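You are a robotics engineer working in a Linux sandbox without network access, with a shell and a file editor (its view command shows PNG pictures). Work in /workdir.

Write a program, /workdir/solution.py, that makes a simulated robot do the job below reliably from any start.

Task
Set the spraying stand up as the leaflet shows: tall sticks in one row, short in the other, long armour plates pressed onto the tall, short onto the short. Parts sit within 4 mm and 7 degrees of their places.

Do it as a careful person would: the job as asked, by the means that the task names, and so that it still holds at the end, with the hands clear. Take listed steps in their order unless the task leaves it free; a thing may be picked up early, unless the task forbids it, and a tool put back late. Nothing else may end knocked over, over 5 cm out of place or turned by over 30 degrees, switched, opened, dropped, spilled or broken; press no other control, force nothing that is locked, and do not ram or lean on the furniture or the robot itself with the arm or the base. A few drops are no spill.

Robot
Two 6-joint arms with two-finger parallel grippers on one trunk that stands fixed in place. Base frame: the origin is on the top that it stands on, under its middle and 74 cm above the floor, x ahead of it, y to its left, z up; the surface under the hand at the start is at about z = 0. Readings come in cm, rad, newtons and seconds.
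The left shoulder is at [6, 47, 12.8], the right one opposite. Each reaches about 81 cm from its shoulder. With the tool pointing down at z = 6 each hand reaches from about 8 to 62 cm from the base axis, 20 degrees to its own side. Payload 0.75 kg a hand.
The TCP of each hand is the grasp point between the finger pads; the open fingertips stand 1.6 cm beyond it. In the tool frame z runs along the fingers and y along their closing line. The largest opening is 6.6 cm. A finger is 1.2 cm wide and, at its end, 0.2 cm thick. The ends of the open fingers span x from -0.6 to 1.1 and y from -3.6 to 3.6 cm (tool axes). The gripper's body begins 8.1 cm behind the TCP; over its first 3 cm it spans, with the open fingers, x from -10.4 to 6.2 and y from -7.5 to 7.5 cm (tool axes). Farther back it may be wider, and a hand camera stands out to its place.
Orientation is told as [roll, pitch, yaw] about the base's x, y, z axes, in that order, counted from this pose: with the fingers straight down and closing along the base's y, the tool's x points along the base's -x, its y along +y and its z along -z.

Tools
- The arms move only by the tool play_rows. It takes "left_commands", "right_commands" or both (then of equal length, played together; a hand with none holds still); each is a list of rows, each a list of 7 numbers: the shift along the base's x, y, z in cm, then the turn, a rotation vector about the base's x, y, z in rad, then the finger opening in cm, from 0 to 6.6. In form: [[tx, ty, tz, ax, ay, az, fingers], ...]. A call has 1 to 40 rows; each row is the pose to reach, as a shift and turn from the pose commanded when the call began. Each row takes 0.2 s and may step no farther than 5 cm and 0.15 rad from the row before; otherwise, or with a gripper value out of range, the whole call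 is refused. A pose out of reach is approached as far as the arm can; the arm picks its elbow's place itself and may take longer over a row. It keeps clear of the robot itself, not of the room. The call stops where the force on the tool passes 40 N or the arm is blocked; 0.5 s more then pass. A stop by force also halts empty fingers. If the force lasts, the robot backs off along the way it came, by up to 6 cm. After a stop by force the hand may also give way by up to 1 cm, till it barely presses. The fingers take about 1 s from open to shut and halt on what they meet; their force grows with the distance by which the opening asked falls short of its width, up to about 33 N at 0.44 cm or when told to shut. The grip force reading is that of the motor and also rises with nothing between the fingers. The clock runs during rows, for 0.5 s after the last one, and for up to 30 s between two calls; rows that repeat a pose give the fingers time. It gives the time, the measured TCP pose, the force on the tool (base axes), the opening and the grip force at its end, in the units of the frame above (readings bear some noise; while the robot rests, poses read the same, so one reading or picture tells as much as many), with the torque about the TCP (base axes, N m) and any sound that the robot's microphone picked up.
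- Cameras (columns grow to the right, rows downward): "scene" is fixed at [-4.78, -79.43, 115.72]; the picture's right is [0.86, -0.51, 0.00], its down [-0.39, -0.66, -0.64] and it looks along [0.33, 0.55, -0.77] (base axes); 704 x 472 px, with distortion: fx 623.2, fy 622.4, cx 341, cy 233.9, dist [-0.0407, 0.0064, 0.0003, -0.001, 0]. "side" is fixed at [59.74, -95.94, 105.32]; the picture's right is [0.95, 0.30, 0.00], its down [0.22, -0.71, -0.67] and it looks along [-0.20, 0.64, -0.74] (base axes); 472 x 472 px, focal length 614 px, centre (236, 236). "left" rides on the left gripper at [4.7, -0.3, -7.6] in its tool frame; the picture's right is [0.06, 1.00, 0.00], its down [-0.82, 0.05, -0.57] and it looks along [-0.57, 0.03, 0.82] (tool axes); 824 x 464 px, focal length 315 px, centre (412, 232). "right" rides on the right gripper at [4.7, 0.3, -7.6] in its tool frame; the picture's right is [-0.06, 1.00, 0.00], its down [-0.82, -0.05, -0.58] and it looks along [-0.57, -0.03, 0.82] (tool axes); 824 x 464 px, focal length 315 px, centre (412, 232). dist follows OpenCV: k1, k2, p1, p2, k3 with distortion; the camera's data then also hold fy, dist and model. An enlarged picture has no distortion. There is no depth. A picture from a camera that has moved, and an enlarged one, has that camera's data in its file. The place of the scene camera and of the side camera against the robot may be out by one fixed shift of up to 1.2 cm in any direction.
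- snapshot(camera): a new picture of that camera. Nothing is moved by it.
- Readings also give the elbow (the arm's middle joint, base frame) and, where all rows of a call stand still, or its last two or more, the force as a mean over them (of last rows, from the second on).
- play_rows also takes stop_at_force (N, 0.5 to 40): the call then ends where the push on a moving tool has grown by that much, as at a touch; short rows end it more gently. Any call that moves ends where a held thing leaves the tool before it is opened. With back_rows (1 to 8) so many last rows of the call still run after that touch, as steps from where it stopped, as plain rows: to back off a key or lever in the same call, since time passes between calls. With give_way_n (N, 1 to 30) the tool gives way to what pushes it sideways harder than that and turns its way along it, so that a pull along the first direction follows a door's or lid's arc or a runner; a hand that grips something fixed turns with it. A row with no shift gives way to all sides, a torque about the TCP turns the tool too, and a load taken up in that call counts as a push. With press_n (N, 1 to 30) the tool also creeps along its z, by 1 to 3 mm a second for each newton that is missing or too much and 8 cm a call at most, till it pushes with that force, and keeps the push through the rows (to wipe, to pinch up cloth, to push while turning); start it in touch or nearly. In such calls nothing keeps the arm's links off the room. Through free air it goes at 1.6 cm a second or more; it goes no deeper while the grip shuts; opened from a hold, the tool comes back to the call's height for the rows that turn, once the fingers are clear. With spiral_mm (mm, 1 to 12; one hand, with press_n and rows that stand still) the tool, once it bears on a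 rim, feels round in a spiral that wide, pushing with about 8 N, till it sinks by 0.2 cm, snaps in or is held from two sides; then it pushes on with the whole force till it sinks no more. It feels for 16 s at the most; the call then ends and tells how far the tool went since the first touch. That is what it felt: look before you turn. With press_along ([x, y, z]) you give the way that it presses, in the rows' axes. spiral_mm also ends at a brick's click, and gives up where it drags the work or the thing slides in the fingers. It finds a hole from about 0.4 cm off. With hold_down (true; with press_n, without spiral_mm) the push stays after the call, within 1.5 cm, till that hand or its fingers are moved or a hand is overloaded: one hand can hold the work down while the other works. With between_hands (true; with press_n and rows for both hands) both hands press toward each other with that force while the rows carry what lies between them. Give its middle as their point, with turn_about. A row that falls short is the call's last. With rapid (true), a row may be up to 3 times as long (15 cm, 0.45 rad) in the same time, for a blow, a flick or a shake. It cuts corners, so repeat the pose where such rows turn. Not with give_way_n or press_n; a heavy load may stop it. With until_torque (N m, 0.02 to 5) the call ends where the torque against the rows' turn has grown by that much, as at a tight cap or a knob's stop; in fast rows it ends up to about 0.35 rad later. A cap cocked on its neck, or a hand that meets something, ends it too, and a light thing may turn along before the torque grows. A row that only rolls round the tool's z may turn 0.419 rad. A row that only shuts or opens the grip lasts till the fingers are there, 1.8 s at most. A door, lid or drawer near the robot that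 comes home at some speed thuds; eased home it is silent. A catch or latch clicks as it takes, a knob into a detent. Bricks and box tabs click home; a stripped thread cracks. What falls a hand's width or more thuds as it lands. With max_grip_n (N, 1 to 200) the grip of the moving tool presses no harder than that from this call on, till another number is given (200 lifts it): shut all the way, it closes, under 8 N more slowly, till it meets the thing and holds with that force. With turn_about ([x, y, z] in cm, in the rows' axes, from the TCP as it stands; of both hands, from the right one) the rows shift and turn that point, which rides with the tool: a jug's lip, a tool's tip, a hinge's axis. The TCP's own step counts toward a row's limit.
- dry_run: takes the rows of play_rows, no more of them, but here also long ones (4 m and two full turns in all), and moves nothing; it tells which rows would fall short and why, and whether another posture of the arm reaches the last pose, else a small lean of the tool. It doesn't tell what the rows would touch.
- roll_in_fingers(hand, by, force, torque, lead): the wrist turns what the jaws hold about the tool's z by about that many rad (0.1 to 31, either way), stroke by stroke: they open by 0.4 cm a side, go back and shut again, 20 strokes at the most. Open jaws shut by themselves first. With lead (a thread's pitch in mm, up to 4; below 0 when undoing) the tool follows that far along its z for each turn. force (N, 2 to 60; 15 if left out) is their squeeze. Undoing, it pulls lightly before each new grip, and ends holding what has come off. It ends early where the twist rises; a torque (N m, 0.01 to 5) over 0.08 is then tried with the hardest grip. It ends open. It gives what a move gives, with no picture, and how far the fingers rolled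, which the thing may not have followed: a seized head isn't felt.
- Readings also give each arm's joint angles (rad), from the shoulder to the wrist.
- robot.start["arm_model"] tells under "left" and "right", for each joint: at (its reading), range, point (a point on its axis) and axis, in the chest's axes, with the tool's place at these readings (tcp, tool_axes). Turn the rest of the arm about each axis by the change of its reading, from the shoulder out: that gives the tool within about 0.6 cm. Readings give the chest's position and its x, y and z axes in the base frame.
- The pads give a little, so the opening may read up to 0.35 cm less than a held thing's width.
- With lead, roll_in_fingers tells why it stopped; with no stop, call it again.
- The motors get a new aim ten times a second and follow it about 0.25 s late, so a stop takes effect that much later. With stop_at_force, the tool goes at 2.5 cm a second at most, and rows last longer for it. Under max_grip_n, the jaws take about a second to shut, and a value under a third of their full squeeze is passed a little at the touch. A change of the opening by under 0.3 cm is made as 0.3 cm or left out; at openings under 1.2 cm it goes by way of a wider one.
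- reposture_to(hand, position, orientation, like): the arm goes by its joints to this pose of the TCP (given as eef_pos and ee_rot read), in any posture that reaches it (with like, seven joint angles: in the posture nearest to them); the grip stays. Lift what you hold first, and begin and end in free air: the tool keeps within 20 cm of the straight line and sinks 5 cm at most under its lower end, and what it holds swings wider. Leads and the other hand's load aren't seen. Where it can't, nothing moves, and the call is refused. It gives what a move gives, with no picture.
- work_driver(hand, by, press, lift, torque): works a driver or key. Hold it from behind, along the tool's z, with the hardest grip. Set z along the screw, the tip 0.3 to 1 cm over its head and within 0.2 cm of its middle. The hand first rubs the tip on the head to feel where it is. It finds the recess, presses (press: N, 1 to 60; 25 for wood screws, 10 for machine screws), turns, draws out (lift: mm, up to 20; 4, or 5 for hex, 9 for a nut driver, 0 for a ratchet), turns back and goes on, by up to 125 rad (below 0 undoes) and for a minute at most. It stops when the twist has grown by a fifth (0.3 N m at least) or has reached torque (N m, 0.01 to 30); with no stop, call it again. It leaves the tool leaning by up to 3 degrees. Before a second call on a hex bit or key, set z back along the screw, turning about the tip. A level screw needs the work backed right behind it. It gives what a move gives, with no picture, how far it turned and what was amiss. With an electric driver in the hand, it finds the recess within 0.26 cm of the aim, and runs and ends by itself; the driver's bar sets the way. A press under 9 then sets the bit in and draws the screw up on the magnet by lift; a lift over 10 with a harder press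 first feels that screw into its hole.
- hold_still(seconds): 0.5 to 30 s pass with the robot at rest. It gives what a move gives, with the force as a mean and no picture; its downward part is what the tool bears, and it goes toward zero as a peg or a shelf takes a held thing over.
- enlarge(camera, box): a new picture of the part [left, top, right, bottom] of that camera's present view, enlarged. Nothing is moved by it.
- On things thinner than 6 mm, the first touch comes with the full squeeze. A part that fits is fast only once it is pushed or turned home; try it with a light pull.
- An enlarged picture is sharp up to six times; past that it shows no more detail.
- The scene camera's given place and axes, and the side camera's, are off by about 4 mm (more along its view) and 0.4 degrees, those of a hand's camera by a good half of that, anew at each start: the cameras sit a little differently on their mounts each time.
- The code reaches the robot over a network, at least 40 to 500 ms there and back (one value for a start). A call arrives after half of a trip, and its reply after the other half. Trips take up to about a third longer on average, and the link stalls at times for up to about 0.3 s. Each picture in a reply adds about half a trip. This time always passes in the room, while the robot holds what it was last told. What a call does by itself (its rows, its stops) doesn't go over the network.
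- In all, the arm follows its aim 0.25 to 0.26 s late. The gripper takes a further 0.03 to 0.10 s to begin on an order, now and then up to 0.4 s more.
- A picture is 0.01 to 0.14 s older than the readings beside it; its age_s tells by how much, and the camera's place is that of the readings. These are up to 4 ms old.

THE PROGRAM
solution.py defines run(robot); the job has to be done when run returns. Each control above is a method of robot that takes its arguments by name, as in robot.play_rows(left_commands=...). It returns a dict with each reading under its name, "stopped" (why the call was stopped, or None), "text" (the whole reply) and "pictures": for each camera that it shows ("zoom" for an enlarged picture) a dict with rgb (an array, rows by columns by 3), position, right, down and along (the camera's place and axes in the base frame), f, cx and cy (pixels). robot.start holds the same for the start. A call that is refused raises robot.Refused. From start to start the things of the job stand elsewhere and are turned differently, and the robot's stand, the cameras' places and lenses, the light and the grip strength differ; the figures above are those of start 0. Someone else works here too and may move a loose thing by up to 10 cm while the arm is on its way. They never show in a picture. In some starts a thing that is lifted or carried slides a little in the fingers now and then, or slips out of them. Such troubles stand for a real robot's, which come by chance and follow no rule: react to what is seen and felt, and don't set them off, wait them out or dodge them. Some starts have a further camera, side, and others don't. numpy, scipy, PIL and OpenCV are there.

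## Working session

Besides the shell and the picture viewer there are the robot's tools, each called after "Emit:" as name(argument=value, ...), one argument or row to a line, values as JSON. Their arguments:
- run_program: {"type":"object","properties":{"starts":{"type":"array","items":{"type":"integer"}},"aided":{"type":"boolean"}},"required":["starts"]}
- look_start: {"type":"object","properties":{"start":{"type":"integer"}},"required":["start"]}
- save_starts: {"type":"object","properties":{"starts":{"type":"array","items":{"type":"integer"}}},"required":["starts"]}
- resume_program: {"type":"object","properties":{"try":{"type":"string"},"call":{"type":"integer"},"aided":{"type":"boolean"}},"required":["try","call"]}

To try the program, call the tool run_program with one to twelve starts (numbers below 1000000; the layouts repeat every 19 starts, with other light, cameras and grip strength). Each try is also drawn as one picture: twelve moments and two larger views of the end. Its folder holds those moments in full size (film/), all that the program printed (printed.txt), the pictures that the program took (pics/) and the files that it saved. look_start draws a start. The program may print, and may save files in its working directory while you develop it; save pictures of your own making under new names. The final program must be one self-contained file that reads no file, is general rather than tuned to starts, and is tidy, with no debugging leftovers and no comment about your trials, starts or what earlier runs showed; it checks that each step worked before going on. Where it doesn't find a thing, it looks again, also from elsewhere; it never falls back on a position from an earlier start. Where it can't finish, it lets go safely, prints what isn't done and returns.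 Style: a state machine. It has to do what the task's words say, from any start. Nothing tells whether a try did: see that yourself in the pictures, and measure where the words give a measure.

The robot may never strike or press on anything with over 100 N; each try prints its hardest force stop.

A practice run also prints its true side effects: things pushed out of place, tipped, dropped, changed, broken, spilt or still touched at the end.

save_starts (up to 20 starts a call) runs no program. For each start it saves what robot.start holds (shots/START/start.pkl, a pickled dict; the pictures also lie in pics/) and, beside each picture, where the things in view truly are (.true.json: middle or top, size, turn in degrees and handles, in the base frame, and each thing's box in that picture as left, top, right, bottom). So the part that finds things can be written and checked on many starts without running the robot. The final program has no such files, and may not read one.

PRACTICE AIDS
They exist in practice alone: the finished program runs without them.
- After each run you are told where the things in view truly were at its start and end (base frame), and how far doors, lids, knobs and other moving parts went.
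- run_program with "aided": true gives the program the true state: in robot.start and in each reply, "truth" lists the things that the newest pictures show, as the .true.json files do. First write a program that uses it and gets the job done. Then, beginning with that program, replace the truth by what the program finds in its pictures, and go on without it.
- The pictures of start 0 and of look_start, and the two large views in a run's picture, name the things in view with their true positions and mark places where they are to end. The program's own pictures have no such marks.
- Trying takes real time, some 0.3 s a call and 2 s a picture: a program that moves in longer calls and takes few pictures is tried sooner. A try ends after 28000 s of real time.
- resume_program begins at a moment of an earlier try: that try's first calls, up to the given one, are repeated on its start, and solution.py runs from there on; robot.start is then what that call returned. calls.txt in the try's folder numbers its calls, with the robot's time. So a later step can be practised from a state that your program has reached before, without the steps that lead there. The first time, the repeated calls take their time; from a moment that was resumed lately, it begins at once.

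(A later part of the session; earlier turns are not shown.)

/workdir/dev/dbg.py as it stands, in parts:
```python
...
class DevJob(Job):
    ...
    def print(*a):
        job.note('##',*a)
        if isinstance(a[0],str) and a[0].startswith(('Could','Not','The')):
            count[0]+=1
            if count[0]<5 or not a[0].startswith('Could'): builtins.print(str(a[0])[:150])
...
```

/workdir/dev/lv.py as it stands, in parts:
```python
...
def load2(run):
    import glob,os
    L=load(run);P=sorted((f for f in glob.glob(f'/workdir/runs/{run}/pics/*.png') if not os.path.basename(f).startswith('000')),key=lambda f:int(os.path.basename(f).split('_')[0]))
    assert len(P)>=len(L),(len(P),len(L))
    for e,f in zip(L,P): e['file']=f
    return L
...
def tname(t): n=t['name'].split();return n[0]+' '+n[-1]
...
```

Emit:
run_program(
  starts=[21,22,24,25,26,27,28,29,30,33,35,36],
  aided=true,
)

```text
start 21: the program ran to its end; ended at 911 s after 583 calls; force stops 0; side effects: none; picture: runs/018_start21/film.png
truly, at the start (base frame, cm): tall painting stick middle [44.0, 14.0, 6.1], turned -90.0 degrees; tall painting stick middle [44.0, 19.0, 6.1], turned -90.0 degrees; tall painting stick middle [44.0, 24.0, 6.1], turned -90.0 degrees; tall painting stick middle [44.0, 29.0, 6.1], turned -90.0 degrees; short painting stick middle [44.0, -24.0, 4.6], turned -90.0 degrees; short painting stick middle [44.0, -29.0, 4.6], turned -90.0 degrees; short painting stick middle [44.0, -34.0, 4.6], turned -90.0 degrees; short painting stick middle [44.0, -39.0, 4.6], turned -90.0 degrees; long bent armour plate middle [31.5, 5.7, 1.5], turned -90.0 degrees; long bent armour plate middle [42.5, 36.6, 1.0], turned 13.0 degrees; long bent armour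 plate middle [25.2, 26.9, 1.5], turned -85.0 degrees; long bent armour plate middle [21.2, 9.3, 1.5], turned 76.0 degrees; short bent armour plate middle [46.3, -19.3, 1.5], turned -40.0 degrees; short bent armour plate middle [51.9, -45.4, 0.7], turned 114.0 degrees; short bent armour plate middle [24.2, -7.6, 1.5], turned -27.0 degrees; short bent armour plate middle [17.2, -32.3, 0.7], turned -89.0 degrees
truly, at the end (base frame, cm): tall painting stick middle [28.4, 3.4, 1.4], turned -100.0 degrees; tall painting stick middle [44.1, -7.7, 6.5], turned -127.0 degrees; tall painting stick middle [44.1, 3.1, 6.5], turned -88.0 degrees; tall painting stick middle [44.1, -2.3, 6.5], turned -121.0 degrees; short painting stick middle [44.0, -24.0, 4.6], turned -90.0 degrees; short painting stick middle [44.0, -29.0, 4.6], turned -90.0 degrees; short painting stick middle [44.0, -34.0, 4.6], turned -90.0 degrees; short painting stick middle [44.0, -39.0, 4.6], turned -90.0 degrees; long bent armour plate middle [44.1, -7.7, 11.2], turned -90.0 degrees; long bent armour plate middle [27.5, -2.5, 1.5], turned -120.0 degrees; long bent armour plate middle [44.1, 3.1, 11.2], turned 106.0 degrees; long bent armour plate middle [44.1, -2.3, 11.2], turned 90.0 degrees; short bent armour plate middle [46.3, -19.3, 1.5], turned -40.0 degrees; short bent armour plate middle [51.9, -45.4, 0.7], turned 114.0 degrees; short bent armour plate middle [24.2, -7.6, 1.5], turned -27.0 degrees; short bent armour plate middle [17.2, -32.3, 0.7], turned -89.0 degrees
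Could not press a plate onto its stick: the long plate does not go onto its pin
Could not press a plate onto its stick: the long plate does not go onto its pin
Could not press a plate onto its stick: the long plate does not go onto its pin
Could not press a plate onto its stick: the long plate does not go onto its pin
Not done: long plate 1, short stick 1, short stick 2, short stick 3, short stick 4, short plate 1, short plate 2, short plate 3, short plate 4
real 1302 cpu 85 troubles 13

start 22: the program ran to its end; ended at 1034 s after 599 calls; force stops 0; side effects: none; picture: runs/018_start22/film.png
truly, at the start (base frame, cm): tall painting stick middle [44.0, 19.0, 6.1], turned -90.0 degrees; tall painting stick middle [44.0, 24.0, 6.1], turned -90.0 degrees; tall painting stick middle [44.0, 29.0, 6.1], turned -90.0 degrees; tall painting stick middle [44.0, 34.0, 6.1], turned -90.0 degrees; short painting stick middle [44.0, -19.0, 4.6], turned -90.0 degrees; short painting stick middle [44.0, -24.0, 4.6], turned -90.0 degrees; short painting stick middle [44.0, -29.0, 4.6], turned -90.0 degrees; short painting stick middle [44.0, -34.0, 4.6], turned -90.0 degrees; long bent armour plate middle [48.3, 16.0, 1.5], turned 71.0 degrees; long bent armour plate middle [31.6, 37.7, 1.5], turned 63.0 degrees; long bent armour plate middle [22.7, 22.3, 1.5], turned 138.0 degrees; long bent armour plate middle [27.0, 1.4, 1.5], turned 35.0 degrees; short bent armour plate middle [44.5, -14.9, 1.5], turned -143.0 degrees; short bent armour plate middle [51.5, -30.4, 1.0], turned -89.0 degrees; short bent armour plate middle [26.1, 8.8, 1.5], turned 76.0 degrees; short bent armour plate middle [24.0, -25.1, 1.5], turned -17.0 degrees
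truly, at the end (base frame, cm): tall painting stick middle [44.1, -8.2, 6.5], turned -177.0 degrees; tall painting stick middle [44.1, 2.6, 6.5], turned -67.0 degrees; tall painting stick middle [44.1, 8.0, 6.5], turned -108.0 degrees; tall painting stick middle [44.1, -2.8, 6.5], turned -138.0 degrees; short painting stick middle [38.7, 8.0, 5.0], turned -30.0 degrees; short painting stick middle [38.7, -2.8, 5.0], turned -148.0 degrees; short painting stick middle [38.8, -8.1, 5.0], turned -102.0 degrees; short painting stick middle [38.7, 2.7, 5.0], turned -88.0 degrees; long bent armour plate middle [44.1, -8.2, 11.2], turned 90.0 degrees; long bent armour plate middle [44.1, 2.6, 11.2], turned 91.0 degrees; long bent armour plate middle [44.1, 8.0, 11.2], turned 90.0 degrees; long bent armour plate middle [44.1, -2.8, 11.2], turned 90.0 degrees; short bent armour plate middle [44.5, -14.9, 1.5], turned -143.0 degrees; short bent armour plate middle [38.7, 2.7, 8.2], turned -90.0 degrees; short bent armour plate middle [38.8, -8.1, 8.2], turned 90.0 degrees; short bent armour plate middle [38.7, -2.8, 8.2], turned 90.0 degrees
Could not decide which part goes where next: no long plate is in sight and in reach
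Could not decide which part goes where next: no short plate is in sight and in reach
Could not decide which part goes where next: no short plate is in sight and in reach
Not done: short plate 4
real 1667 cpu 128 troubles 18

start 24: the program ran to its end; ended at 908 s after 570 calls; force stops 0; side effects: none; picture: runs/018_start24/film.png
truly, at the start (base frame, cm): tall painting stick middle [39.0, 19.0, 6.1], turned -90.0 degrees; tall painting stick middle [39.0, 24.0, 6.1], turned -90.0 degrees; tall painting stick middle [39.0, 29.0, 6.1], turned -90.0 degrees; tall painting stick middle [39.0, 34.0, 6.1], turned -90.0 degrees; short painting stick middle [39.0, -19.0, 4.6], turned -90.0 degrees; short painting stick middle [39.0, -24.0, 4.6], turned -90.0 degrees; short painting stick middle [39.0, -29.0, 4.6], turned -90.0 degrees; short painting stick middle [39.0, -34.0, 4.6], turned -90.0 degrees; long bent armour plate middle [47.0, 17.8, 0.9], turned 73.0 degrees; long bent armour plate middle [47.1, 38.3, 0.9], turned 110.0 degrees; long bent armour plate middle [21.8, 37.2, 1.5], turned 17.0 degrees; long bent armour plate middle [24.9, 0.0, 1.5], turned -59.0 degrees; short bent armour plate middle [26.9, -16.5, 1.5], turned -110.0 degrees; short bent armour plate middle [43.9, -39.0, 1.5], turned 174.0 degrees; short bent armour plate middle [18.0, 5.7, 1.5], turned -161.0 degrees; short bent armour plate middle [21.7, -29.6, 1.5], turned -146.0 degrees
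truly, at the end (base frame, cm): tall painting stick middle [39.2, -8.1, 6.5], turned -166.0 degrees; tall painting stick middle [39.1, 8.1, 6.5], turned -106.0 degrees; tall painting stick middle [39.1, -2.7, 6.5], turned -149.0 degrees; tall painting stick middle [39.1, 2.7, 6.5], turned -120.0 degrees; short painting stick middle [33.7, 8.0, 5.0], turned -152.0 degrees; short painting stick middle [33.7, 2.7, 5.0], turned -134.0 degrees; short painting stick middle [33.8, -8.2, 5.0], turned -106.0 degrees; short painting stick middle [33.8, -2.7, 5.0], turned -117.0 degrees; long bent armour plate middle [39.1, 8.1, 11.2], turned -90.0 degrees; long bent armour plate middle [39.1, 2.7, 11.2], turned -89.0 degrees; long bent armour plate middle [39.2, -8.1, 11.2], turned 90.0 degrees; long bent armour plate middle [39.1, -2.7, 11.2], turned -89.0 degrees; short bent armour plate middle [33.8, -8.2, 8.2], turned -90.0 degrees; short bent armour plate middle [33.8, -2.7, 8.2], turned -87.0 degrees; short bent armour plate middle [33.7, 2.7, 8.2], turned -90.0 degrees; short bent armour plate middle [33.7, 8.0, 8.2], turned 91.0 degrees
The stand is set up.
real 1624 cpu 103 troubles 0

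start 25: the program ran to its end; ended at 1005 s after 635 calls; force stops 0; side effects: none; picture: runs/018_start25/film.png
truly, at the start (base frame, cm): tall painting stick middle [39.0, 19.0, 6.1], turned -90.0 degrees; tall painting stick middle [39.0, 24.0, 6.1], turned -90.0 degrees; tall painting stick middle [39.0, 29.0, 6.1], turned -90.0 degrees; tall painting stick middle [39.0, 34.0, 6.1], turned -90.0 degrees; short painting stick middle [39.0, -19.0, 4.6], turned -90.0 degrees; short painting stick middle [39.0, -24.0, 4.6], turned -90.0 degrees; short painting stick middle [39.0, -29.0, 4.6], turned -90.0 degrees; short painting stick middle [39.0, -34.0, 4.6], turned -90.0 degrees; long bent armour plate middle [26.3, -9.1, 1.5], turned 150.0 degrees; long bent armour plate middle [26.6, 39.2, 1.5], turned -12.0 degrees; long bent armour plate middle [22.6, 7.8, 1.5], turned -118.0 degrees; long bent armour plate middle [16.7, 16.4, 1.5], turned -46.0 degrees; short bent armour plate middle [26.5, -1.2, 1.5], turned 69.0 degrees; short bent armour plate middle [26.3, -34.2, 1.5], turned 84.0 degrees; short bent armour plate middle [23.0, -20.1, 1.5], turned -138.0 degrees; short bent armour plate middle [14.2, -23.9, 0.7], turned 74.0 degrees
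truly, at the end (base frame, cm): tall painting stick middle [39.2, -8.1, 6.5], turned -165.0 degrees; tall painting stick middle [39.1, 2.7, 6.5], turned -116.0 degrees; tall painting stick middle [39.2, -2.7, 6.5], turned 80.0 degrees; tall painting stick middle [39.1, 8.1, 6.5], turned -120.0 degrees; short painting stick middle [33.7, 8.1, 5.0], turned -151.0 degrees; short painting stick middle [33.8, -8.1, 5.0], turned -116.0 degrees; short painting stick middle [33.8, -2.7, 5.0], turned -124.0 degrees; short painting stick middle [33.7, 2.6, 5.0], turned -123.0 degrees; long bent armour plate middle [39.2, -8.1, 11.2], turned 90.0 degrees; long bent armour plate middle [39.1, 2.7, 11.2], turned -90.0 degrees; long bent armour plate middle [39.2, -2.7, 11.2], turned -90.0 degrees; long bent armour plate middle [39.1, 8.1, 11.2], turned -89.0 degrees; short bent armour plate middle [33.7, 8.1, 8.2], turned 90.0 degrees; short bent armour plate middle [33.8, -2.7, 8.2], turned 89.0 degrees; short bent armour plate middle [33.7, 2.6, 8.2], turned -90.0 degrees; short bent armour plate middle [33.8, -8.1, 8.2], turned -90.0 degrees
Could not line the part up just above its place: the tall stick does not come over its place
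Could not line the part up just above its place: the tall stick does not come over its place
Could not put a stick into its hole: the tall stick misses its hole
Could not line the part up just above its place: the tall stick does not show in the fingers
The stand is set up.
real 1776 cpu 96 troubles 10

start 26: the program ran to its end; ended at 1284 s after 620 calls; force stops 0; side effects: none; picture: runs/018_start26/film.png
truly, at the start (base frame, cm): tall painting stick middle [44.0, 19.0, 6.1], turned -90.0 degrees; tall painting stick middle [44.0, 24.0, 6.1], turned -90.0 degrees; tall painting stick middle [44.0, 29.0, 6.1], turned -90.0 degrees; tall painting stick middle [44.0, 34.0, 6.1], turned -90.0 degrees; short painting stick middle [44.0, -19.0, 4.6], turned -90.0 degrees; short painting stick middle [44.0, -24.0, 4.6], turned -90.0 degrees; short painting stick middle [44.0, -29.0, 4.6], turned -90.0 degrees; short painting stick middle [44.0, -34.0, 4.6], turned -90.0 degrees; long bent armour plate middle [38.9, 16.5, 1.5], turned 111.0 degrees; long bent armour plate middle [52.7, 27.8, 0.9], turned -116.0 degrees; long bent armour plate middle [28.1, -9.2, 1.5], turned -151.0 degrees; long bent armour plate middle [21.8, 16.7, 1.5], turned 123.0 degrees; short bent armour plate middle [31.7, -0.6, 1.5], turned -16.0 degrees; short bent armour plate middle [42.8, -40.7, 1.2], turned -117.0 degrees; short bent armour plate middle [24.9, -1.0, 1.5], turned -122.0 degrees; short bent armour plate middle [30.0, -23.4, 1.5], turned -44.0 degrees
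truly, at the end (base frame, cm): tall painting stick middle [44.1, -8.2, 6.5], turned 179.0 degrees; tall painting stick middle [44.2, 8.0, 6.5], turned -107.0 degrees; tall painting stick middle [44.1, 2.6, 6.5], turned -104.0 degrees; tall painting stick middle [44.1, -2.8, 6.5], turned -133.0 degrees; short painting stick middle [38.7, 8.0, 5.0], turned -127.0 degrees; short painting stick middle [38.7, -8.2, 5.0], turned -95.0 degrees; short painting stick middle [38.7, -2.8, 5.0], turned -114.0 degrees; short painting stick middle [38.7, 2.6, 5.0], turned -118.0 degrees; long bent armour plate middle [44.1, 2.6, 11.2], turned 90.0 degrees; long bent armour plate middle [44.1, -2.8, 11.2], turned -88.0 degrees; long bent armour plate middle [44.2, 8.0, 11.2], turned -91.0 degrees; long bent armour plate middle [44.1, -8.2, 11.2], turned 89.0 degrees; short bent armour plate middle [38.7, -2.8, 8.2], turned 90.0 degrees; short bent armour plate middle [38.7, 8.0, 8.2], turned 89.0 degrees; short bent armour plate middle [38.7, 2.6, 8.2], turned -90.0 degrees; short bent armour plate middle [38.7, -8.2, 8.2], turned 89.0 degrees
The stand is set up.
real 2117 cpu 113 troubles 0

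start 27: the program ran to its end; ended at 1140 s after 612 calls; force stops 0; side effects: none; picture: runs/018_start27/film.png
truly, at the start (base frame, cm): tall painting stick middle [44.0, 14.0, 6.1], turned -90.0 degrees; tall painting stick middle [44.0, 19.0, 6.1], turned -90.0 degrees; tall painting stick middle [44.0, 24.0, 6.1], turned -90.0 degrees; tall painting stick middle [44.0, 29.0, 6.1], turned -90.0 degrees; short painting stick middle [44.0, -24.0, 4.6], turned -90.0 degrees; short painting stick middle [44.0, -29.0, 4.6], turned -90.0 degrees; short painting stick middle [44.0, -34.0, 4.6], turned -90.0 degrees; short painting stick middle [44.0, -39.0, 4.6], turned -90.0 degrees; long bent armour plate middle [48.5, 16.5, 1.5], turned -170.0 degrees; long bent armour plate middle [40.4, 34.9, 1.5], turned -123.0 degrees; long bent armour plate middle [24.4, -2.3, 1.5], turned -36.0 degrees; long bent armour plate middle [26.7, 8.0, 1.5], turned 126.0 degrees; short bent armour plate middle [31.3, 1.0, 1.5], turned -11.0 degrees; short bent armour plate middle [37.1, -31.7, 1.5], turned -120.0 degrees; short bent armour plate middle [25.4, -12.4, 1.5], turned -105.0 degrees; short bent armour plate middle [29.3, -36.2, 1.5], turned -48.0 degrees
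truly, at the end (base frame, cm): tall painting stick middle [44.2, -13.1, 6.5], turned 166.0 degrees; tall painting stick middle [44.1, -7.7, 6.5], turned -164.0 degrees; tall painting stick middle [44.1, 3.1, 6.5], turned -105.0 degrees; tall painting stick middle [44.1, -2.3, 6.5], turned -110.0 degrees; short painting stick middle [38.8, -13.2, 5.0], turned -101.0 degrees; short painting stick middle [38.7, -7.8, 5.0], turned -119.0 degrees; short painting stick middle [38.7, 3.1, 5.0], turned -78.0 degrees; short painting stick middle [38.7, -2.4, 5.0], turned -84.0 degrees; long bent armour plate middle [44.1, -7.7, 11.2], turned 90.0 degrees; long bent armour plate middle [44.2, -13.1, 11.2], turned 90.0 degrees; long bent armour plate middle [44.1, 3.1, 11.2], turned -90.0 degrees; long bent armour plate middle [44.1, -2.3, 11.2], turned 91.0 degrees; short bent armour plate middle [38.7, 3.1, 8.2], turned -89.0 degrees; short bent armour plate middle [38.8, -13.2, 8.2], turned -89.0 degrees; short bent armour plate middle [38.7, -2.4, 8.2], turned -90.0 degrees; short bent armour plate middle [38.7, -7.8, 8.2], turned 90.0 degrees
Could not decide which part goes where next: no long plate is in sight and in reach
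The stand is set up.
real 1916 cpu 100 troubles 6

start 28: the program ran to its end; ended at 1217 s after 641 calls; force stops 0; side effects: none; picture: runs/018_start28/film.png
truly, at the start (base frame, cm): tall painting stick middle [39.0, 19.0, 6.1], turned -90.0 degrees; tall painting stick middle [39.0, 24.0, 6.1], turned -90.0 degrees; tall painting stick middle [39.0, 29.0, 6.1], turned -90.0 degrees; tall painting stick middle [39.0, 34.0, 6.1], turned -90.0 degrees; short painting stick middle [39.0, -19.0, 4.6], turned -90.0 degrees; short painting stick middle [39.0, -24.0, 4.6], turned -90.0 degrees; short painting stick middle [39.0, -29.0, 4.6], turned -90.0 degrees; short painting stick middle [39.0, -34.0, 4.6], turned -90.0 degrees; long bent armour plate middle [35.1, 18.8, 1.5], turned -111.0 degrees; long bent armour plate middle [30.2, 31.9, 1.5], turned 99.0 degrees; long bent armour plate middle [23.8, -8.5, 1.5], turned -18.0 degrees; long bent armour plate middle [23.3, 4.7, 1.5], turned 25.0 degrees; short bent armour plate middle [47.0, -1.7, 0.9], turned -51.0 degrees; short bent armour plate middle [44.2, -41.5, 0.7], turned 7.0 degrees; short bent armour plate middle [21.5, -21.3, 1.5], turned -46.0 degrees; short bent armour plate middle [13.7, -30.7, 0.9], turned 88.0 degrees
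truly, at the end (base frame, cm): tall painting stick middle [39.2, -8.1, 6.5], turned -164.0 degrees; tall painting stick middle [39.2, -2.7, 6.5], turned -133.0 degrees; tall painting stick middle [39.1, 2.7, 6.5], turned -145.0 degrees; tall painting stick middle [39.1, 8.1, 6.5], turned -124.0 degrees; short painting stick middle [33.7, 8.0, 5.0], turned -82.0 degrees; short painting stick middle [33.7, 2.7, 5.0], turned -157.0 degrees; short painting stick middle [33.8, -8.2, 5.0], turned -104.0 degrees; short painting stick middle [33.8, -2.7, 5.0], turned -113.0 degrees; long bent armour plate middle [39.1, 8.1, 11.2], turned 90.0 degrees; long bent armour plate middle [39.2, -8.1, 11.3], turned -89.0 degrees; long bent armour plate middle [39.1, 2.7, 11.2], turned -88.0 degrees; long bent armour plate middle [39.2, -2.7, 11.2], turned 90.0 degrees; short bent armour plate middle [33.8, -2.7, 8.2], turned -87.0 degrees; short bent armour plate middle [33.8, -8.2, 8.2], turned 91.0 degrees; short bent armour plate middle [33.7, 8.0, 8.2], turned -89.0 degrees; short bent armour plate middle [33.7, 2.7, 8.2], turned -89.0 degrees
Could not press a stiff plate home with the shut fingers: the fingers do not come over the long plate
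Could not press a stiff plate home with the shut fingers: the fingers do not come over the long plate
Not done: long plate 1
real 1926 cpu 107 troubles 2

start 29: the program ran to its end; ended at 995 s after 579 calls; force stops 0; side effects: none; picture: runs/018_start29/film.png
truly, at the start (base frame, cm): tall painting stick middle [44.0, 19.0, 6.1], turned -90.0 degrees; tall painting stick middle [44.0, 24.0, 6.1], turned -90.0 degrees; tall painting stick middle [44.0, 29.0, 6.1], turned -90.0 degrees; tall painting stick middle [44.0, 34.0, 6.1], turned -90.0 degrees; short painting stick middle [44.0, -19.0, 4.6], turned -90.0 degrees; short painting stick middle [44.0, -24.0, 4.6], turned -90.0 degrees; short painting stick middle [44.0, -29.0, 4.6], turned -90.0 degrees; short painting stick middle [44.0, -34.0, 4.6], turned -90.0 degrees; long bent armour plate middle [38.9, 18.4, 1.5], turned 8.0 degrees; long bent armour plate middle [52.1, 38.3, 1.0], turned 119.0 degrees; long bent armour plate middle [26.0, -2.2, 1.5], turned 62.0 degrees; short bent armour plate middle [35.6, -20.1, 1.5], turned 171.0 degrees; short bent armour plate middle [33.7, -34.8, 1.5], turned -155.0 degrees; short bent armour plate middle [24.1, -20.1, 1.5], turned 17.0 degrees; short bent armour plate middle [27.5, -34.1, 1.5], turned 45.0 degrees; spraying project board middle [35.5, 0.0, 1.4], turned -90.0 degrees
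truly, at the end (base frame, cm): tall painting stick middle [44.2, -8.1, 6.5], turned -177.0 degrees; tall painting stick middle [44.2, 8.1, 6.5], turned -107.0 degrees; tall painting stick middle [44.2, 2.7, 6.5], turned -93.0 degrees; tall painting stick middle [44.2, -2.7, 6.5], turned -121.0 degrees; short painting stick middle [38.8, 8.1, 5.0], turned -21.0 degrees; short painting stick middle [38.8, -8.1, 5.0], turned -80.0 degrees; short painting stick middle [38.8, -2.7, 5.0], turned -143.0 degrees; short painting stick middle [38.8, 2.7, 5.0], turned -170.0 degrees; long bent armour plate middle [44.2, -8.1, 11.2], turned -88.0 degrees; long bent armour plate middle [44.2, 8.1, 11.2], turned -90.0 degrees; long bent armour plate middle [44.2, 2.7, 11.2], turned -92.0 degrees; long bent armour plate middle [44.2, -2.7, 11.2], turned 89.0 degrees; short bent armour plate middle [38.8, -8.1, 8.2], turned -90.0 degrees; short bent armour plate middle [38.8, 8.1, 8.2], turned -87.0 degrees; short bent armour plate middle [38.8, 2.7, 8.2], turned 90.0 degrees; short bent armour plate middle [38.8, -2.7, 8.2], turned 90.0 degrees
The stand is set up.
real 1764 cpu 95 troubles 0

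start 30: the program ran to its end; ended at 1211 s after 625 calls; force stops 0; side effects: none; picture: runs/018_start30/film.png
truly, at the start (base frame, cm): tall painting stick middle [44.0, 19.0, 6.1], turned -90.0 degrees; tall painting stick middle [44.0, 24.0, 6.1], turned -90.0 degrees; tall painting stick middle [44.0, 29.0, 6.1], turned -90.0 degrees; tall painting stick middle [44.0, 34.0, 6.1], turned -90.0 degrees; short painting stick middle [44.0, -19.0, 4.6], turned -90.0 degrees; short painting stick middle [44.0, -24.0, 4.6], turned -90.0 degrees; short painting stick middle [44.0, -29.0, 4.6], turned -90.0 degrees; short painting stick middle [44.0, -34.0, 4.6], turned -90.0 degrees; long bent armour plate middle [38.9, 16.7, 1.5], turned 84.0 degrees; long bent armour plate middle [51.8, 37.8, 1.2], turned 149.0 degrees; long bent armour plate middle [19.1, -1.1, 1.2], turned -6.0 degrees; long bent armour plate middle [23.1, 23.8, 1.5], turned -173.0 degrees; short bent armour plate middle [43.6, -14.0, 1.5], turned 171.0 degrees; short bent armour plate middle [43.7, -38.4, 1.5], turned -47.0 degrees; short bent armour plate middle [19.2, -7.3, 0.9], turned 74.0 degrees; short bent armour plate middle [24.3, -31.3, 1.5], turned -177.0 degrees
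truly, at the end (base frame, cm): tall painting stick middle [44.2, -8.1, 6.5], turned -180.0 degrees; tall painting stick middle [44.1, 8.1, 6.5], turned -109.0 degrees; tall painting stick middle [44.1, 2.7, 6.5], turned -91.0 degrees; tall painting stick middle [44.1, -2.7, 6.5], turned -137.0 degrees; short painting stick middle [38.7, 2.7, 5.0], turned -115.0 degrees; short painting stick middle [38.7, 8.1, 5.0], turned -40.0 degrees; short painting stick middle [38.8, -8.2, 5.0], turned -105.0 degrees; short painting stick middle [38.7, -2.8, 5.0], turned -120.0 degrees; long bent armour plate middle [44.1, 8.1, 11.2], turned -90.0 degrees; long bent armour plate middle [44.1, -2.7, 11.2], turned 90.0 degrees; long bent armour plate middle [44.2, -8.1, 11.2], turned 90.0 degrees; long bent armour plate middle [44.1, 2.7, 11.2], turned -89.0 degrees; short bent armour plate middle [38.7, -2.8, 8.2], turned -90.0 degrees; short bent armour plate middle [38.8, -8.2, 8.2], turned 92.0 degrees; short bent armour plate middle [38.7, 2.7, 8.2], turned -89.0 degrees; short bent armour plate middle [38.7, 8.1, 8.2], turned -89.0 degrees
The stand is set up.
real 2004 cpu 125 troubles 0

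start 33: the program ran to its end; ended at 1055 s after 622 calls; force stops 0; side effects: none; picture: runs/018_start33/film.png
truly, at the start (base frame, cm): tall painting stick middle [44.0, 19.0, 6.1], turned -90.0 degrees; tall painting stick middle [44.0, 24.0, 6.1], turned -90.0 degrees; tall painting stick middle [44.0, 29.0, 6.1], turned -90.0 degrees; tall painting stick middle [44.0, 34.0, 6.1], turned -90.0 degrees; short painting stick middle [44.0, -19.0, 4.6], turned -90.0 degrees; short painting stick middle [44.0, -24.0, 4.6], turned -90.0 degrees; short painting stick middle [44.0, -29.0, 4.6], turned -90.0 degrees; short painting stick middle [44.0, -34.0, 4.6], turned -90.0 degrees; long bent armour plate middle [49.6, 12.0, 1.5], turned 90.0 degrees; long bent armour plate middle [37.4, 39.1, 1.5], turned -25.0 degrees; long bent armour plate middle [23.0, -9.2, 1.5], turned 20.0 degrees; long bent armour plate middle [27.6, 30.4, 1.5], turned 125.0 degrees; short bent armour plate middle [43.5, -14.8, 1.5], turned 19.0 degrees; short bent armour plate middle [39.3, -39.3, 1.5], turned -106.0 degrees; short bent armour plate middle [21.1, -2.0, 1.5], turned 168.0 degrees; short bent armour plate middle [14.7, -22.1, 0.7], turned 167.0 degrees
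truly, at the end (base frame, cm): tall painting stick middle [44.2, -8.1, 6.5], turned 176.0 degrees; tall painting stick middle [44.1, 8.1, 6.5], turned -104.0 degrees; tall painting stick middle [44.2, 2.7, 6.5], turned -91.0 degrees; tall painting stick middle [44.2, -2.7, 6.5], turned -121.0 degrees; short painting stick middle [38.7, 8.1, 5.0], turned -28.0 degrees; short painting stick middle [38.8, -8.1, 5.0], turned -104.0 degrees; short painting stick middle [38.7, 2.7, 5.0], turned -72.0 degrees; short painting stick middle [38.8, -2.8, 5.0], turned -119.0 degrees; long bent armour plate middle [44.1, 8.1, 11.2], turned 91.0 degrees; long bent armour plate middle [44.2, 2.7, 11.2], turned 90.0 degrees; long bent armour plate middle [44.2, -2.7, 11.2], turned -90.0 degrees; long bent armour plate middle [44.2, -8.1, 11.2], turned 89.0 degrees; short bent armour plate middle [38.8, -8.1, 8.2], turned -90.0 degrees; short bent armour plate middle [38.8, -2.8, 8.2], turned -90.0 degrees; short bent armour plate middle [38.7, 2.7, 8.2], turned 92.0 degrees; short bent armour plate middle [38.7, 8.1, 8.2], turned -89.0 degrees
The stand is set up.
real 1765 cpu 112 troubles 0

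start 35: the program ran to its end; ended at 931 s after 562 calls; force stops 0; side effects: none; picture: runs/018_start35/film.png
truly, at the start (base frame, cm): tall painting stick middle [44.0, 14.0, 6.1], turned -90.0 degrees; tall painting stick middle [44.0, 19.0, 6.1], turned -90.0 degrees; tall painting stick middle [44.0, 24.0, 6.1], turned -90.0 degrees; tall painting stick middle [44.0, 29.0, 6.1], turned -90.0 degrees; short painting stick middle [44.0, -24.0, 4.6], turned -90.0 degrees; short painting stick middle [44.0, -29.0, 4.6], turned -90.0 degrees; short painting stick middle [44.0, -34.0, 4.6], turned -90.0 degrees; short painting stick middle [44.0, -39.0, 4.6], turned -90.0 degrees; long bent armour plate middle [31.2, -2.1, 1.5], turned 13.0 degrees; long bent armour plate middle [30.1, 32.7, 1.5], turned 161.0 degrees; long bent armour plate middle [18.1, -14.3, 0.7], turned 177.0 degrees; long bent armour plate middle [27.2, -7.0, 1.5], turned -142.0 degrees; short bent armour plate middle [32.6, -16.5, 1.5], turned 142.0 degrees; short bent armour plate middle [50.4, -42.9, 1.5], turned -17.0 degrees; short bent armour plate middle [21.1, -0.9, 1.5], turned -41.0 degrees; short bent armour plate middle [20.0, -34.3, 1.3], turned -54.0 degrees
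truly, at the end (base frame, cm): tall painting stick middle [44.2, -13.0, 6.5], turned -164.0 degrees; tall painting stick middle [44.2, -7.6, 6.5], turned -180.0 degrees; tall painting stick middle [44.1, 3.2, 6.5], turned -105.0 degrees; tall painting stick middle [44.1, -2.3, 6.5], turned -134.0 degrees; short painting stick middle [38.7, 3.1, 5.0], turned -40.0 degrees; short painting stick middle [38.8, -13.1, 5.0], turned -110.0 degrees; short painting stick middle [38.8, -7.7, 5.0], turned -120.0 degrees; short painting stick middle [38.7, -2.3, 5.0], turned -117.0 degrees; long bent armour plate middle [44.2, -7.6, 11.2], turned 91.0 degrees; long bent armour plate middle [44.1, 3.2, 11.2], turned -90.0 degrees; long bent armour plate middle [44.2, -13.0, 11.2], turned -90.0 degrees; long bent armour plate middle [44.1, -2.3, 11.2], turned -90.0 degrees; short bent armour plate middle [38.8, -13.1, 8.2], turned -90.0 degrees; short bent armour plate middle [38.7, -2.3, 8.2], turned 91.0 degrees; short bent armour plate middle [38.7, 3.1, 8.2], turned -84.0 degrees; short bent armour plate middle [38.8, -7.7, 8.2], turned -89.0 degrees
The stand is set up.
real 1609 cpu 97 troubles 0

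start 36: the program ran to its end; ended at 926 s after 509 calls; force stops 0; side effects: none; picture: runs/018_start36/film.png
truly, at the start (base frame, cm): tall painting stick middle [44.0, 9.0, 6.1], turned -90.0 degrees; tall painting stick middle [44.0, 14.0, 6.1], turned -90.0 degrees; tall painting stick middle [44.0, 19.0, 6.1], turned -90.0 degrees; tall painting stick middle [44.0, 24.0, 6.1], turned -90.0 degrees; short painting stick middle [44.0, -29.0, 4.6], turned -90.0 degrees; short painting stick middle [44.0, -34.0, 4.6], turned -90.0 degrees; short painting stick middle [44.0, -39.0, 4.6], turned -90.0 degrees; short painting stick middle [44.0, -44.0, 4.6], turned -90.0 degrees; long bent armour plate middle [35.1, 10.7, 1.5], turned 46.0 degrees; long bent armour plate middle [39.8, 20.8, 1.5], turned 168.0 degrees; long bent armour plate middle [24.7, -1.9, 1.5], turned -89.0 degrees; long bent armour plate middle [30.0, -12.5, 1.5], turned 22.0 degrees; short bent armour plate middle [47.7, -26.6, 1.5], turned 128.0 degrees; short bent armour plate middle [35.3, -47.0, 1.5], turned 169.0 degrees; short bent armour plate middle [19.5, -16.3, 1.1], turned -171.0 degrees; short bent armour plate middle [23.6, -40.6, 1.5], turned 172.0 degrees
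truly, at the end (base frame, cm): tall painting stick middle [44.2, -18.2, 6.5], turned -134.0 degrees; tall painting stick middle [44.1, -12.8, 6.5], turned -168.0 degrees; tall painting stick middle [44.1, -7.4, 6.5], turned -164.0 degrees; tall painting stick middle [44.1, -2.0, 6.5], turned -104.0 degrees; short painting stick middle [38.8, -18.2, 5.0], turned -89.0 degrees; short painting stick middle [38.7, -12.8, 5.0], turned -118.0 degrees; short painting stick middle [38.7, -7.4, 5.0], turned -105.0 degrees; short painting stick middle [38.7, -2.0, 5.0], turned -66.0 degrees; long bent armour plate middle [44.1, -2.0, 11.2], turned 90.0 degrees; long bent armour plate middle [44.1, -12.8, 11.2], turned 90.0 degrees; long bent armour plate middle [44.2, -18.2, 11.2], turned -90.0 degrees; long bent armour plate middle [44.1, -7.4, 11.2], turned 90.0 degrees; short bent armour plate middle [38.7, -7.4, 8.2], turned -89.0 degrees; short bent armour plate middle [38.7, -2.0, 8.2], turned -89.0 degrees; short bent armour plate middle [38.8, -18.2, 8.2], turned -89.0 degrees; short bent armour plate middle [38.7, -12.8, 8.2], turned -90.0 degrees
The stand is set up.
real 1693 cpu 83 troubles 0
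```

```bash
cd /workdir; cp -r src src_018; grep -n "" runs/018_start21/trace.txt | sed -n '60,200p' | sed 's/ cpu [0-9.]*//; s/ found / f/; s/ seen / s/' | cut -c1-170 | grep -v "CHOOSE>SEARCH\|RELEASE>CHECK\|APPROACH>GRIP"
```

```text
60:CHOOSE>APPROACH call 233-233 look 63 t None left long plate [42.63 36.86  0.64] up[0. 0. 1.] w4.4 -> [27.5  -2.5   1.45] cost 6.3 z[ 0.  0. -1.]
61:APPROACH>CHOOSE call 233-235 look 64 t None 
62:CHOOSE>APPROACH call 235-235 look 64 t None left long plate [50.55 40.15  0.63] up[-0.01  0.    1.  ] w1.8 -> [27.5  -2.5   1.45] cost 4.8 z[-0.01  0.   -1.  ]
64:GRIP>CARRY call 237-242 look 66 t 429.2 
65:CARRY>ALIGN call 242-245 look 67 t 436.5  hold [ 0.07 -0.01  1.37] f0.91 s1.00 miss [0.18 3.26]
66:ALIGN>SET_DOWN call 245-246 look 68 t None  hold [0.12 0.   1.26] f0.99 s1.00 miss [0.25 3.28]
67:SET_DOWN>RELEASE call 246-249 look 68 t 442.6  hold [0.12 0.   1.26] f0.99 s1.00 miss [0.07 0.13]
69:CHECK>CHOOSE call 251-252 look 69 t None 
70:CHOOSE>APPROACH call 252-252 look 69 t None right long plate [27.54 -2.43  1.43] up[ 0. -0.  1.] w1.8 -> 0 cost 2.7 z[ 0.  0. -1.]
72:GRIP>CARRY call 255-264 look 71 t 473.2 
73:CARRY>ALIGN call 264-266 look 72 t 476.9  hold [0.08 0.01 1.41] f0.99 s1.00 miss [0.46 3.67]
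74:ALIGN>PRESS call 266-272 look 74 t None  hold [ 0.08 -0.    1.41] f0.93 s1.00 miss [0.03 1.25]
75:## Could not press a plate onto its stick: the long plate does not go onto its pin
76:PRESS>RECOVER call 272-278 look 75 t None  hold [ 0.1 -0.   1.4] f0.97 s0.88 miss [ 0.53 -0.83]
77:RECOVER>CARRY call 278-285 look 75 t 500.7  hold [ 0.1 -0.   1.4] f0.97 s0.88 miss [0.43 2.64]
78:CARRY>ALIGN call 285-287 look 76 t 502.6  hold [ 0.09 -0.    1.4 ] f0.90 s1.00 miss [0.13 3.21]
79:ALIGN>PRESS call 287-293 look 78 t None  hold [ 0.09 -0.    1.41] f0.94 s1.00 miss [0.02 1.35]
80:## Could not press a plate onto its stick: the long plate does not go onto its pin
81:PRESS>RECOVER call 293-300 look 79 t None  hold [ 0.09 -0.01  1.39] f0.88 s0.99 miss [ 0.42 -0.75]
82:RECOVER>CARRY call 300-307 look 79 t 528.1  hold [ 0.09 -0.01  1.39] f0.88 s0.99 miss [0.3  2.74]
83:CARRY>ALIGN call 307-309 look 80 t 529.8  hold [ 0.09 -0.    1.4 ] f0.91 s1.00 miss [0.1  3.46]
84:ALIGN>PRESS call 309-315 look 82 t None  hold [ 0.09 -0.    1.39] f0.96 s1.00 miss [0.09 1.31]
85:## Could not press a plate onto its stick: the long plate does not go onto its pin
86:PRESS>RECOVER call 315-321 look 83 t None  hold [ 0.09 -0.01  1.39] f0.98 s0.90 miss [ 0.74 -0.64]
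87:RECOVER>CARRY call 321-327 look 83 t 553.5  hold [ 0.09 -0.01  1.39] f0.98 s0.90 miss [0.52 2.89]
88:CARRY>ALIGN call 327-329 look 84 t 555.3  hold [ 0.09 -0.01  1.41] f0.94 s1.00 miss [0.24 3.64]
89:ALIGN>PRESS call 329-335 look 86 t None  hold [ 0.09 -0.01  1.41] f0.99 s1.00 miss [0.03 1.24]
90:## Could not press a plate onto its stick: the long plate does not go onto its pin
91:PRESS>RECOVER call 335-341 look 87 t None  hold [ 0.09 -0.01  1.39] f0.95 s0.90 miss [ 0.81 -0.56]
92:RECOVER>CARRY call 341-348 look 87 t 581.1  hold [ 0.09 -0.01  1.39] f0.95 s0.90 miss [0.91 2.69]
93:CARRY>ALIGN call 348-350 look 88 t 583.0  hold [ 0.09 -0.01  1.41] f0.84 s1.00 miss [0.14 3.26]
94:ALIGN>PRESS call 350-357 look 90 t None  hold [ 0.1  -0.01  1.4 ] f0.93 s1.00 miss [0.07 1.36]
95:## Could not press a plate onto its stick: the long plate does not go onto its pin
96:PRESS>RECOVER call 357-364 look 91 t None  hold [ 0.1  -0.01  1.39] f0.98 s0.90 miss [ 0.5  -0.54]
97:RECOVER>CARRY call 364-371 look 91 t 610.3  hold [ 0.1  -0.01  1.39] f0.98 s0.90 miss [0.5  2.84]
98:CARRY>ALIGN call 371-373 look 92 t 612.0  hold [ 0.09 -0.01  1.41] f0.93 s1.00 miss [0.1  3.52]
99:ALIGN>PRESS call 373-379 look 94 t None  hold [ 0.09 -0.01  1.39] f0.99 s1.00 miss [0.13 1.1 ]
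100:## Could not press a plate onto its stick: the long plate does not go onto its pin
101:PRESS>RECOVER call 379-385 look 95 t None  hold [ 0.09 -0.02  1.39] f0.93 s0.87 miss [ 0.58 -1.25]
102:RECOVER>CARRY call 385-392 look 95 t 636.6  hold [ 0.09 -0.02  1.39] f0.93 s0.87 miss [0.52 2.04]
103:CARRY>ALIGN call 392-394 look 96 t 641.6  hold [ 0.09 -0.01  1.41] f0.88 s1.00 miss [0.49 3.16]
104:ALIGN>SET_DOWN call 394-395 look 97 t None  hold [0.11 0.01 1.37] f0.87 s1.00 miss [0.46 3.2 ]
105:SET_DOWN>RELEASE call 395-396 look 97 t 645.8  hold [0.11 0.01 1.37] f0.87 s1.00 miss [0.06 0.15]
107:CHECK>CHOOSE call 398-399 look 98 t None 
109:SEARCH>CHOOSE call 399-401 look 99 t None [-1, 0, 0, -1]
110:CHOOSE>APPROACH call 401-401 look 99 t None right long plate [27.42 -2.52  1.43] up[-0. -0.  1.] w1.8 -> 0 cost 2.7 z[-0. -0. -1.]
112:GRIP>CARRY call 403-408 look 101 t 672.7 
113:CARRY>ALIGN call 408-410 look 102 t 677.6  hold [0.15 0.01 1.06] f0.79 s1.00 miss [0.27 3.63]
114:ALIGN>PRESS call 410-418 look 105 t None  hold [0.14 0.02 1.06] f0.97 s1.00 miss [0.01 1.78]
115:## Could not press a plate onto its stick: the long plate does not go onto its pin
116:PRESS>RECOVER call 418-427 look 106 t None  hold [0.15 0.01 1.06] f0.95 s0.88 miss [ 0.36 -1.03]
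117:RECOVER>CARRY call 427-431 look 106 t 705.3  hold [0.15 0.01 1.06] f0.95 s0.88 miss [0.11 2.28]
118:CARRY>ALIGN call 431-433 look 107 t 707.0  hold [0.14 0.02 1.06] f0.94 s1.00 miss [0.33 3.26]
119:ALIGN>PRESS call 433-442 look 110 t None  hold [0.15 0.02 1.07] f0.91 s1.00 miss [0.1  1.41]
120:## Could not press a plate onto its stick: the long plate does not go onto its pin
121:PRESS>RECOVER call 442-450 look 111 t None  hold [0.15 0.01 1.05] f0.93 s0.91 miss [ 0.44 -0.48]
122:RECOVER>CARRY call 450-455 look 111 t 735.6  hold [0.15 0.01 1.05] f0.93 s0.91 miss [0.16 3.25]
123:CARRY>ALIGN call 455-457 look 112 t 737.5  hold [0.15 0.02 1.06] f0.99 s1.00 miss [0.45 3.82]
124:ALIGN>PRESS call 457-463 look 114 t None  hold [0.15 0.02 1.07] f0.89 s1.00 miss [0.08 1.51]
125:## Could not press a plate onto its stick: the long plate does not go onto its pin
126:PRESS>RECOVER call 463-470 look 115 t None  hold [0.15 0.01 1.05] f0.91 s0.82 miss [ 0.89 -1.43]
127:RECOVER>CARRY call 470-477 look 115 t 763.8  hold [0.15 0.01 1.05] f0.91 s0.82 miss [0.66 2.24]
128:CARRY>ALIGN call 477-479 look 116 t 765.7  hold [0.14 0.01 1.06] f0.90 s1.00 miss [0.28 3.37]
129:ALIGN>PRESS call 479-485 look 118 t None  hold [0.15 0.01 1.06] f0.92 s1.00 miss [0.05 1.44]
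130:## Could not press a plate onto its stick: the long plate does not go onto its pin
131:PRESS>RECOVER call 485-493 look 119 t None  hold [0.15 0.01 1.05] f0.93 s1.00 miss [ 0.23 -0.57]
132:RECOVER>CARRY call 493-498 look 119 t 790.8  hold [0.15 0.01 1.05] f0.93 s1.00 miss [0.18 2.72]
133:CARRY>ALIGN call 498-500 look 120 t 792.5  hold [0.15 0.01 1.06] f0.97 s1.00 miss [0.1  3.61]
134:ALIGN>PRESS call 500-506 look 122 t None  hold [0.15 0.02 1.03] f0.99 s1.00 miss [0.1  1.27]
135:## Could not press a plate onto its stick: the long plate does not go onto its pin
136:PRESS>RECOVER call 506-514 look 123 t None  hold [0.15 0.01 1.06] f0.95 s0.90 miss [ 0.45 -1.03]
137:RECOVER>CARRY call 514-521 look 123 t 819.5  hold [0.15 0.01 1.06] f0.95 s0.90 miss [0.26 2.49]
138:CARRY>ALIGN call 521-523 look 124 t 821.2  hold [0.15 0.01 1.07] f0.94 s1.00 miss [0.18 3.59]
139:ALIGN>PRESS call 523-529 look 126 t None  hold [0.15 0.01 1.07] f0.91 s1.00 miss [0.06 1.38]
140:## Could not press a plate onto its stick: the long plate does not go onto its pin
141:PRESS>RECOVER call 529-537 look 127 t None  hold [0.15 0.01 1.06] f0.92 s0.88 miss [ 0.47 -1.16]
142:RECOVER>CARRY call 537-544 look 127 t 849.2  hold [0.15 0.01 1.06] f0.92 s0.88 miss [0.21 2.42]
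143:CARRY>LAY_ASIDE call 544-545 look 128 t None  hold [0.15 0.02 1.06] f0.97 s1.00 miss [0.22 2.43]
144:LAY_ASIDE>CHOOSE call 545-554 look 130 t None 
145:CHOOSE>APPROACH call 554-554 look 130 t None right long plate [27.48 -2.52  1.43] up[-0. -0.  1.] w1.8 -> 0 cost 2.6 z[-0. -0. -1.]
147:GRIP>CARRY call 556-561 look 132 t 876.7 
148:CARRY>ALIGN call 561-563 look 133 t 880.4  hold [0.1  0.01 1.25] f0.99 s1.00 miss [0.25 3.41]
149:ALIGN>PRESS call 563-568 look 135 t None  hold [0.12 0.01 1.22] f0.90 s1.00 miss [0.07 1.45]
150:## Could not press a plate onto its stick: the long plate does not go onto its pin
151:PRESS>RECOVER call 568-575 look 136 t None  hold [0.13 0.   1.22] f0.95 s0.85 miss [ 0.36 -1.65]
152:LAY_ASIDE>CHOOSE call 575-582 look 138 t None 
153:## Not done: long plate 1, short stick 1, short stick 2, short stick 3, short stick 4, short plate 1, short plate 2, short plate 3, short plate 4
154:FINISH>FINISH call 582-583 look 138 t 911.3 
```

```bash
cd /workdir; grep -n "" runs/018_start21/trace.txt | sed -n '1,59p' | sed 's/ cpu [0-9.]*//; s/ found / f/; s/ seen / s/' | cut -c1-170 | grep -v "CHOOSE>SEARCH\|RELEASE>CHECK\|APPROACH>GRIP\|GRIP>CARRY" | head -24; cd dev; cat > g1.py <<'E'
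from lv import *
# print changes in truth of parts across looks
run=sys.argv[1];L=load2(run);lo,hi=int(sys.argv[2]),int(sys.argv[3]);pat=sys.argv[4]
last=None
for i,e in list(enumerate(L))[lo:hi]:
    s=sorted((tuple(t['centre']),t['tilt']) for t in e['truth'] or [] if pat in tname(t))
    if s!=last: print(i,e['state'],' '.join(f'{c[0]},{c[1]},{c[2]}/{t}' for c,t in s))
    last=s
E
python3 g1.py 018_start21 12 50 "tall stick"
```

```text
1:ORIENT>CHOOSE call 0-28 look 12 t None [0, 0, 0, -1]
2:CHOOSE>APPROACH call 28-28 look 12 t None left tall stick [44.07 14.06  6.15] up[-0.    0.01  1.  ] w1.2 -> 0 cost 4.4 z[ 0.69  0.19 -0.69]
5:CARRY>ALIGN call 40-42 look 15 t 105.2  hold [0.98 0.01 1.6 ] f0.92 s1.00 miss [0.18 3.04]
6:ALIGN>INSERT call 42-52 look 19 t None  hold [0.98 0.01 1.54] f0.82 s1.00 miss [0.08 1.88]
7:INSERT>RELEASE call 52-56 look 20 t 122.5  hold [0.96 0.01 1.54] f0.82 s1.00 miss [0.2 0.1]
9:CHECK>CHOOSE call 58-59 look 21 t None [-0.06 -0.03 -0.01  0.1   0.05 -0.05]False
10:CHOOSE>APPROACH call 59-59 look 21 t None left tall stick [44.08 19.06  6.19] up[-0.01  0.01  1.  ] w1.2 -> 1 cost 2.9 z[ 0.51  0.14 -0.85]
13:CARRY>ALIGN call 71-73 look 24 t 152.8  hold [1.25 0.01 2.56] f0.82 s1.00 miss [0.34 3.09]
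14:ALIGN>INSERT call 73-80 look 27 t None  hold [ 1.25 -0.    2.53] f0.78 s1.00 miss [0.15 1.73]
15:INSERT>RELEASE call 80-86 look 28 t 168.5  hold [ 1.26 -0.    2.59] f0.83 s1.00 miss [ 0.17 -0.02]
17:CHECK>CHOOSE call 88-89 look 29 t None [ 0.03 -0.01  0.02 -0.18 -0.    0.1 ]False
18:CHOOSE>APPROACH call 89-89 look 29 t None left tall stick [44.08 29.13  6.16] up[0. 0. 1.] w1.2 -> 2 cost 2.2 z[ 0.35 -0.2  -0.91]
21:CARRY>ALIGN call 100-102 look 32 t 197.7  hold [1.13 0.01 2.95] f0.85 s1.00 miss [0.2  2.73]
22:ALIGN>INSERT call 102-105 look 34 t None  hold [1.13 0.01 2.93] f0.90 s1.00 miss [0.13 1.78]
23:INSERT>RELEASE call 105-109 look 35 t 206.4  hold [1.03 0.02 2.98] f0.88 s1.00 miss [0.08 0.12]
25:CHECK>CHOOSE call 111-112 look 36 t None [ 0.01 -0.   -0.   -0.27 -0.04  0.12]False
26:CHOOSE>APPROACH call 112-112 look 36 t None left tall stick [44.11 24.1   6.13] up[-0.  0.  1.] w1.2 -> 3 cost 2.1 z[ 0.22 -0.13 -0.97]
29:CARRY>ALIGN call 124-126 look 39 t 234.1  hold [0.77 0.01 2.84] f0.80 s1.00 miss [0.1  2.93]
30:ALIGN>INSERT call 126-131 look 42 t None  hold [0.81 0.02 2.68] f0.80 s1.00 miss [0.02 1.93]
31:INSERT>RELEASE call 131-136 look 43 t 246.8  hold [0.79 0.01 2.7 ] f0.77 s1.00 miss [0.08 0.05]
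33:CHECK>CHOOSE call 138-139 look 44 t None [ 0.04  0.02  0.02 -0.22 -0.06  0.13]False
34:CHOOSE>APPROACH call 139-139 look 44 t None left long plate [25.16 27.02  1.44] up[-0.01  0.    1.  ] w1.8 -> 3 cost 3.3 z[-0.04  0.38 -0.93]
37:CARRY>ALIGN call 146-149 look 47 t 274.6  hold [0.13 0.01 1.34] f0.93 s1.00 miss [0.11 2.44]
38:ALIGN>PRESS call 149-154 look 49 t None  hold [ 0.1  -0.    1.42] f1.00 s1.00 miss [0.13 1.27]
12 APPROACH 44.0,14.0,6.1/0 44.0,19.0,6.1/0 44.0,24.0,6.1/0 44.0,29.0,6.1/0
14 CARRY 44.0,19.0,6.1/0 44.0,24.0,6.1/0 44.0,29.0,6.1/0 44.2,13.7,9.6/1
15 ALIGN 44.0,19.0,6.1/0 44.0,24.0,6.1/0 44.0,29.0,6.1/0 44.4,-13.0,9.6/1
16 ALIGN 44.0,19.0,6.1/0 44.0,24.0,6.1/0 44.0,29.0,6.1/0 44.3,-12.7,8.2/1
17 ALIGN 44.0,19.0,6.1/0 44.0,24.0,6.1/0 44.0,29.0,6.1/0 44.5,-12.9,8.4/1
18 ALIGN 44.0,19.0,6.1/0 44.0,24.0,6.1/0 44.0,29.0,6.1/0 44.3,-13.0,8.3/1
19 INSERT 44.0,19.0,6.1/0 44.0,24.0,6.1/0 44.0,29.0,6.1/0 44.2,-12.9,7.0/2
20 CHECK 44.0,19.0,6.1/0 44.0,24.0,6.1/0 44.0,29.0,6.1/0 44.2,-13.1,6.5/0
23 CARRY 44.0,18.9,9.4/1 44.0,24.0,6.1/0 44.0,29.0,6.1/0 44.2,-13.0,6.5/0
24 ALIGN 44.0,24.0,6.1/0 44.0,29.0,6.1/0 44.2,-13.0,6.5/0 44.2,-7.9,9.5/1
25 ALIGN 44.0,24.0,6.1/0 44.0,29.0,6.1/0 44.1,-7.5,8.0/1 44.2,-13.0,6.5/0
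26 ALIGN 44.0,24.0,6.1/0 44.0,29.0,6.1/0 44.2,-13.0,6.5/0 44.4,-7.7,8.2/1
27 INSERT 44.0,24.0,6.1/0 44.0,29.0,6.1/0 44.2,-13.0,6.5/0 44.2,-7.6,7.1/1
28 CHECK 44.0,24.0,6.1/0 44.0,29.0,6.1/0 44.2,-13.0,6.5/0 44.2,-7.6,6.5/0
31 CARRY 44.0,24.0,6.1/0 44.2,-13.0,6.5/0 44.2,-7.6,6.5/0 44.2,28.9,9.3/0
32 ALIGN 44.0,24.0,6.1/0 44.1,-2.5,9.1/0 44.2,-13.0,6.5/0 44.2,-7.6,6.5/0
33 ALIGN 44.0,24.0,6.1/0 44.1,-2.2,8.2/0 44.2,-13.0,6.5/0 44.2,-7.6,6.5/0
34 INSERT 44.0,24.0,6.1/0 44.1,-2.1,7.0/2 44.2,-13.0,6.5/0 44.2,-7.6,6.5/0
35 CHECK 44.0,24.0,6.1/0 44.2,-13.0,6.5/0 44.2,-7.6,6.5/0 44.2,-2.2,6.5/0
38 CARRY 44.2,-13.0,6.5/0 44.2,-7.6,6.5/0 44.2,-2.3,6.5/0 44.6,23.7,9.7/1
39 ALIGN 44.1,3.2,9.4/0 44.2,-13.0,6.5/0 44.2,-7.6,6.5/0 44.2,-2.3,6.5/0
40 ALIGN 43.8,3.4,8.2/1 44.2,-13.0,6.5/0 44.2,-7.6,6.5/0 44.2,-2.3,6.5/0
41 ALIGN 44.2,-13.0,6.5/0 44.2,-7.6,6.5/0 44.2,-2.3,6.5/0 44.2,3.1,8.3/1
42 INSERT 44.1,3.3,7.2/1 44.2,-13.0,6.5/0 44.2,-7.6,6.5/0 44.2,-2.2,6.5/0
43 CHECK 44.2,-13.0,6.5/0 44.2,-7.6,6.5/0 44.2,-2.2,6.5/0 44.2,3.2,6.5/0
49 CHECK 44.2,-13.0,6.5/0 44.2,-7.6,6.5/0 44.2,-2.2,6.5/0 44.2,3.1,6.5/0
```

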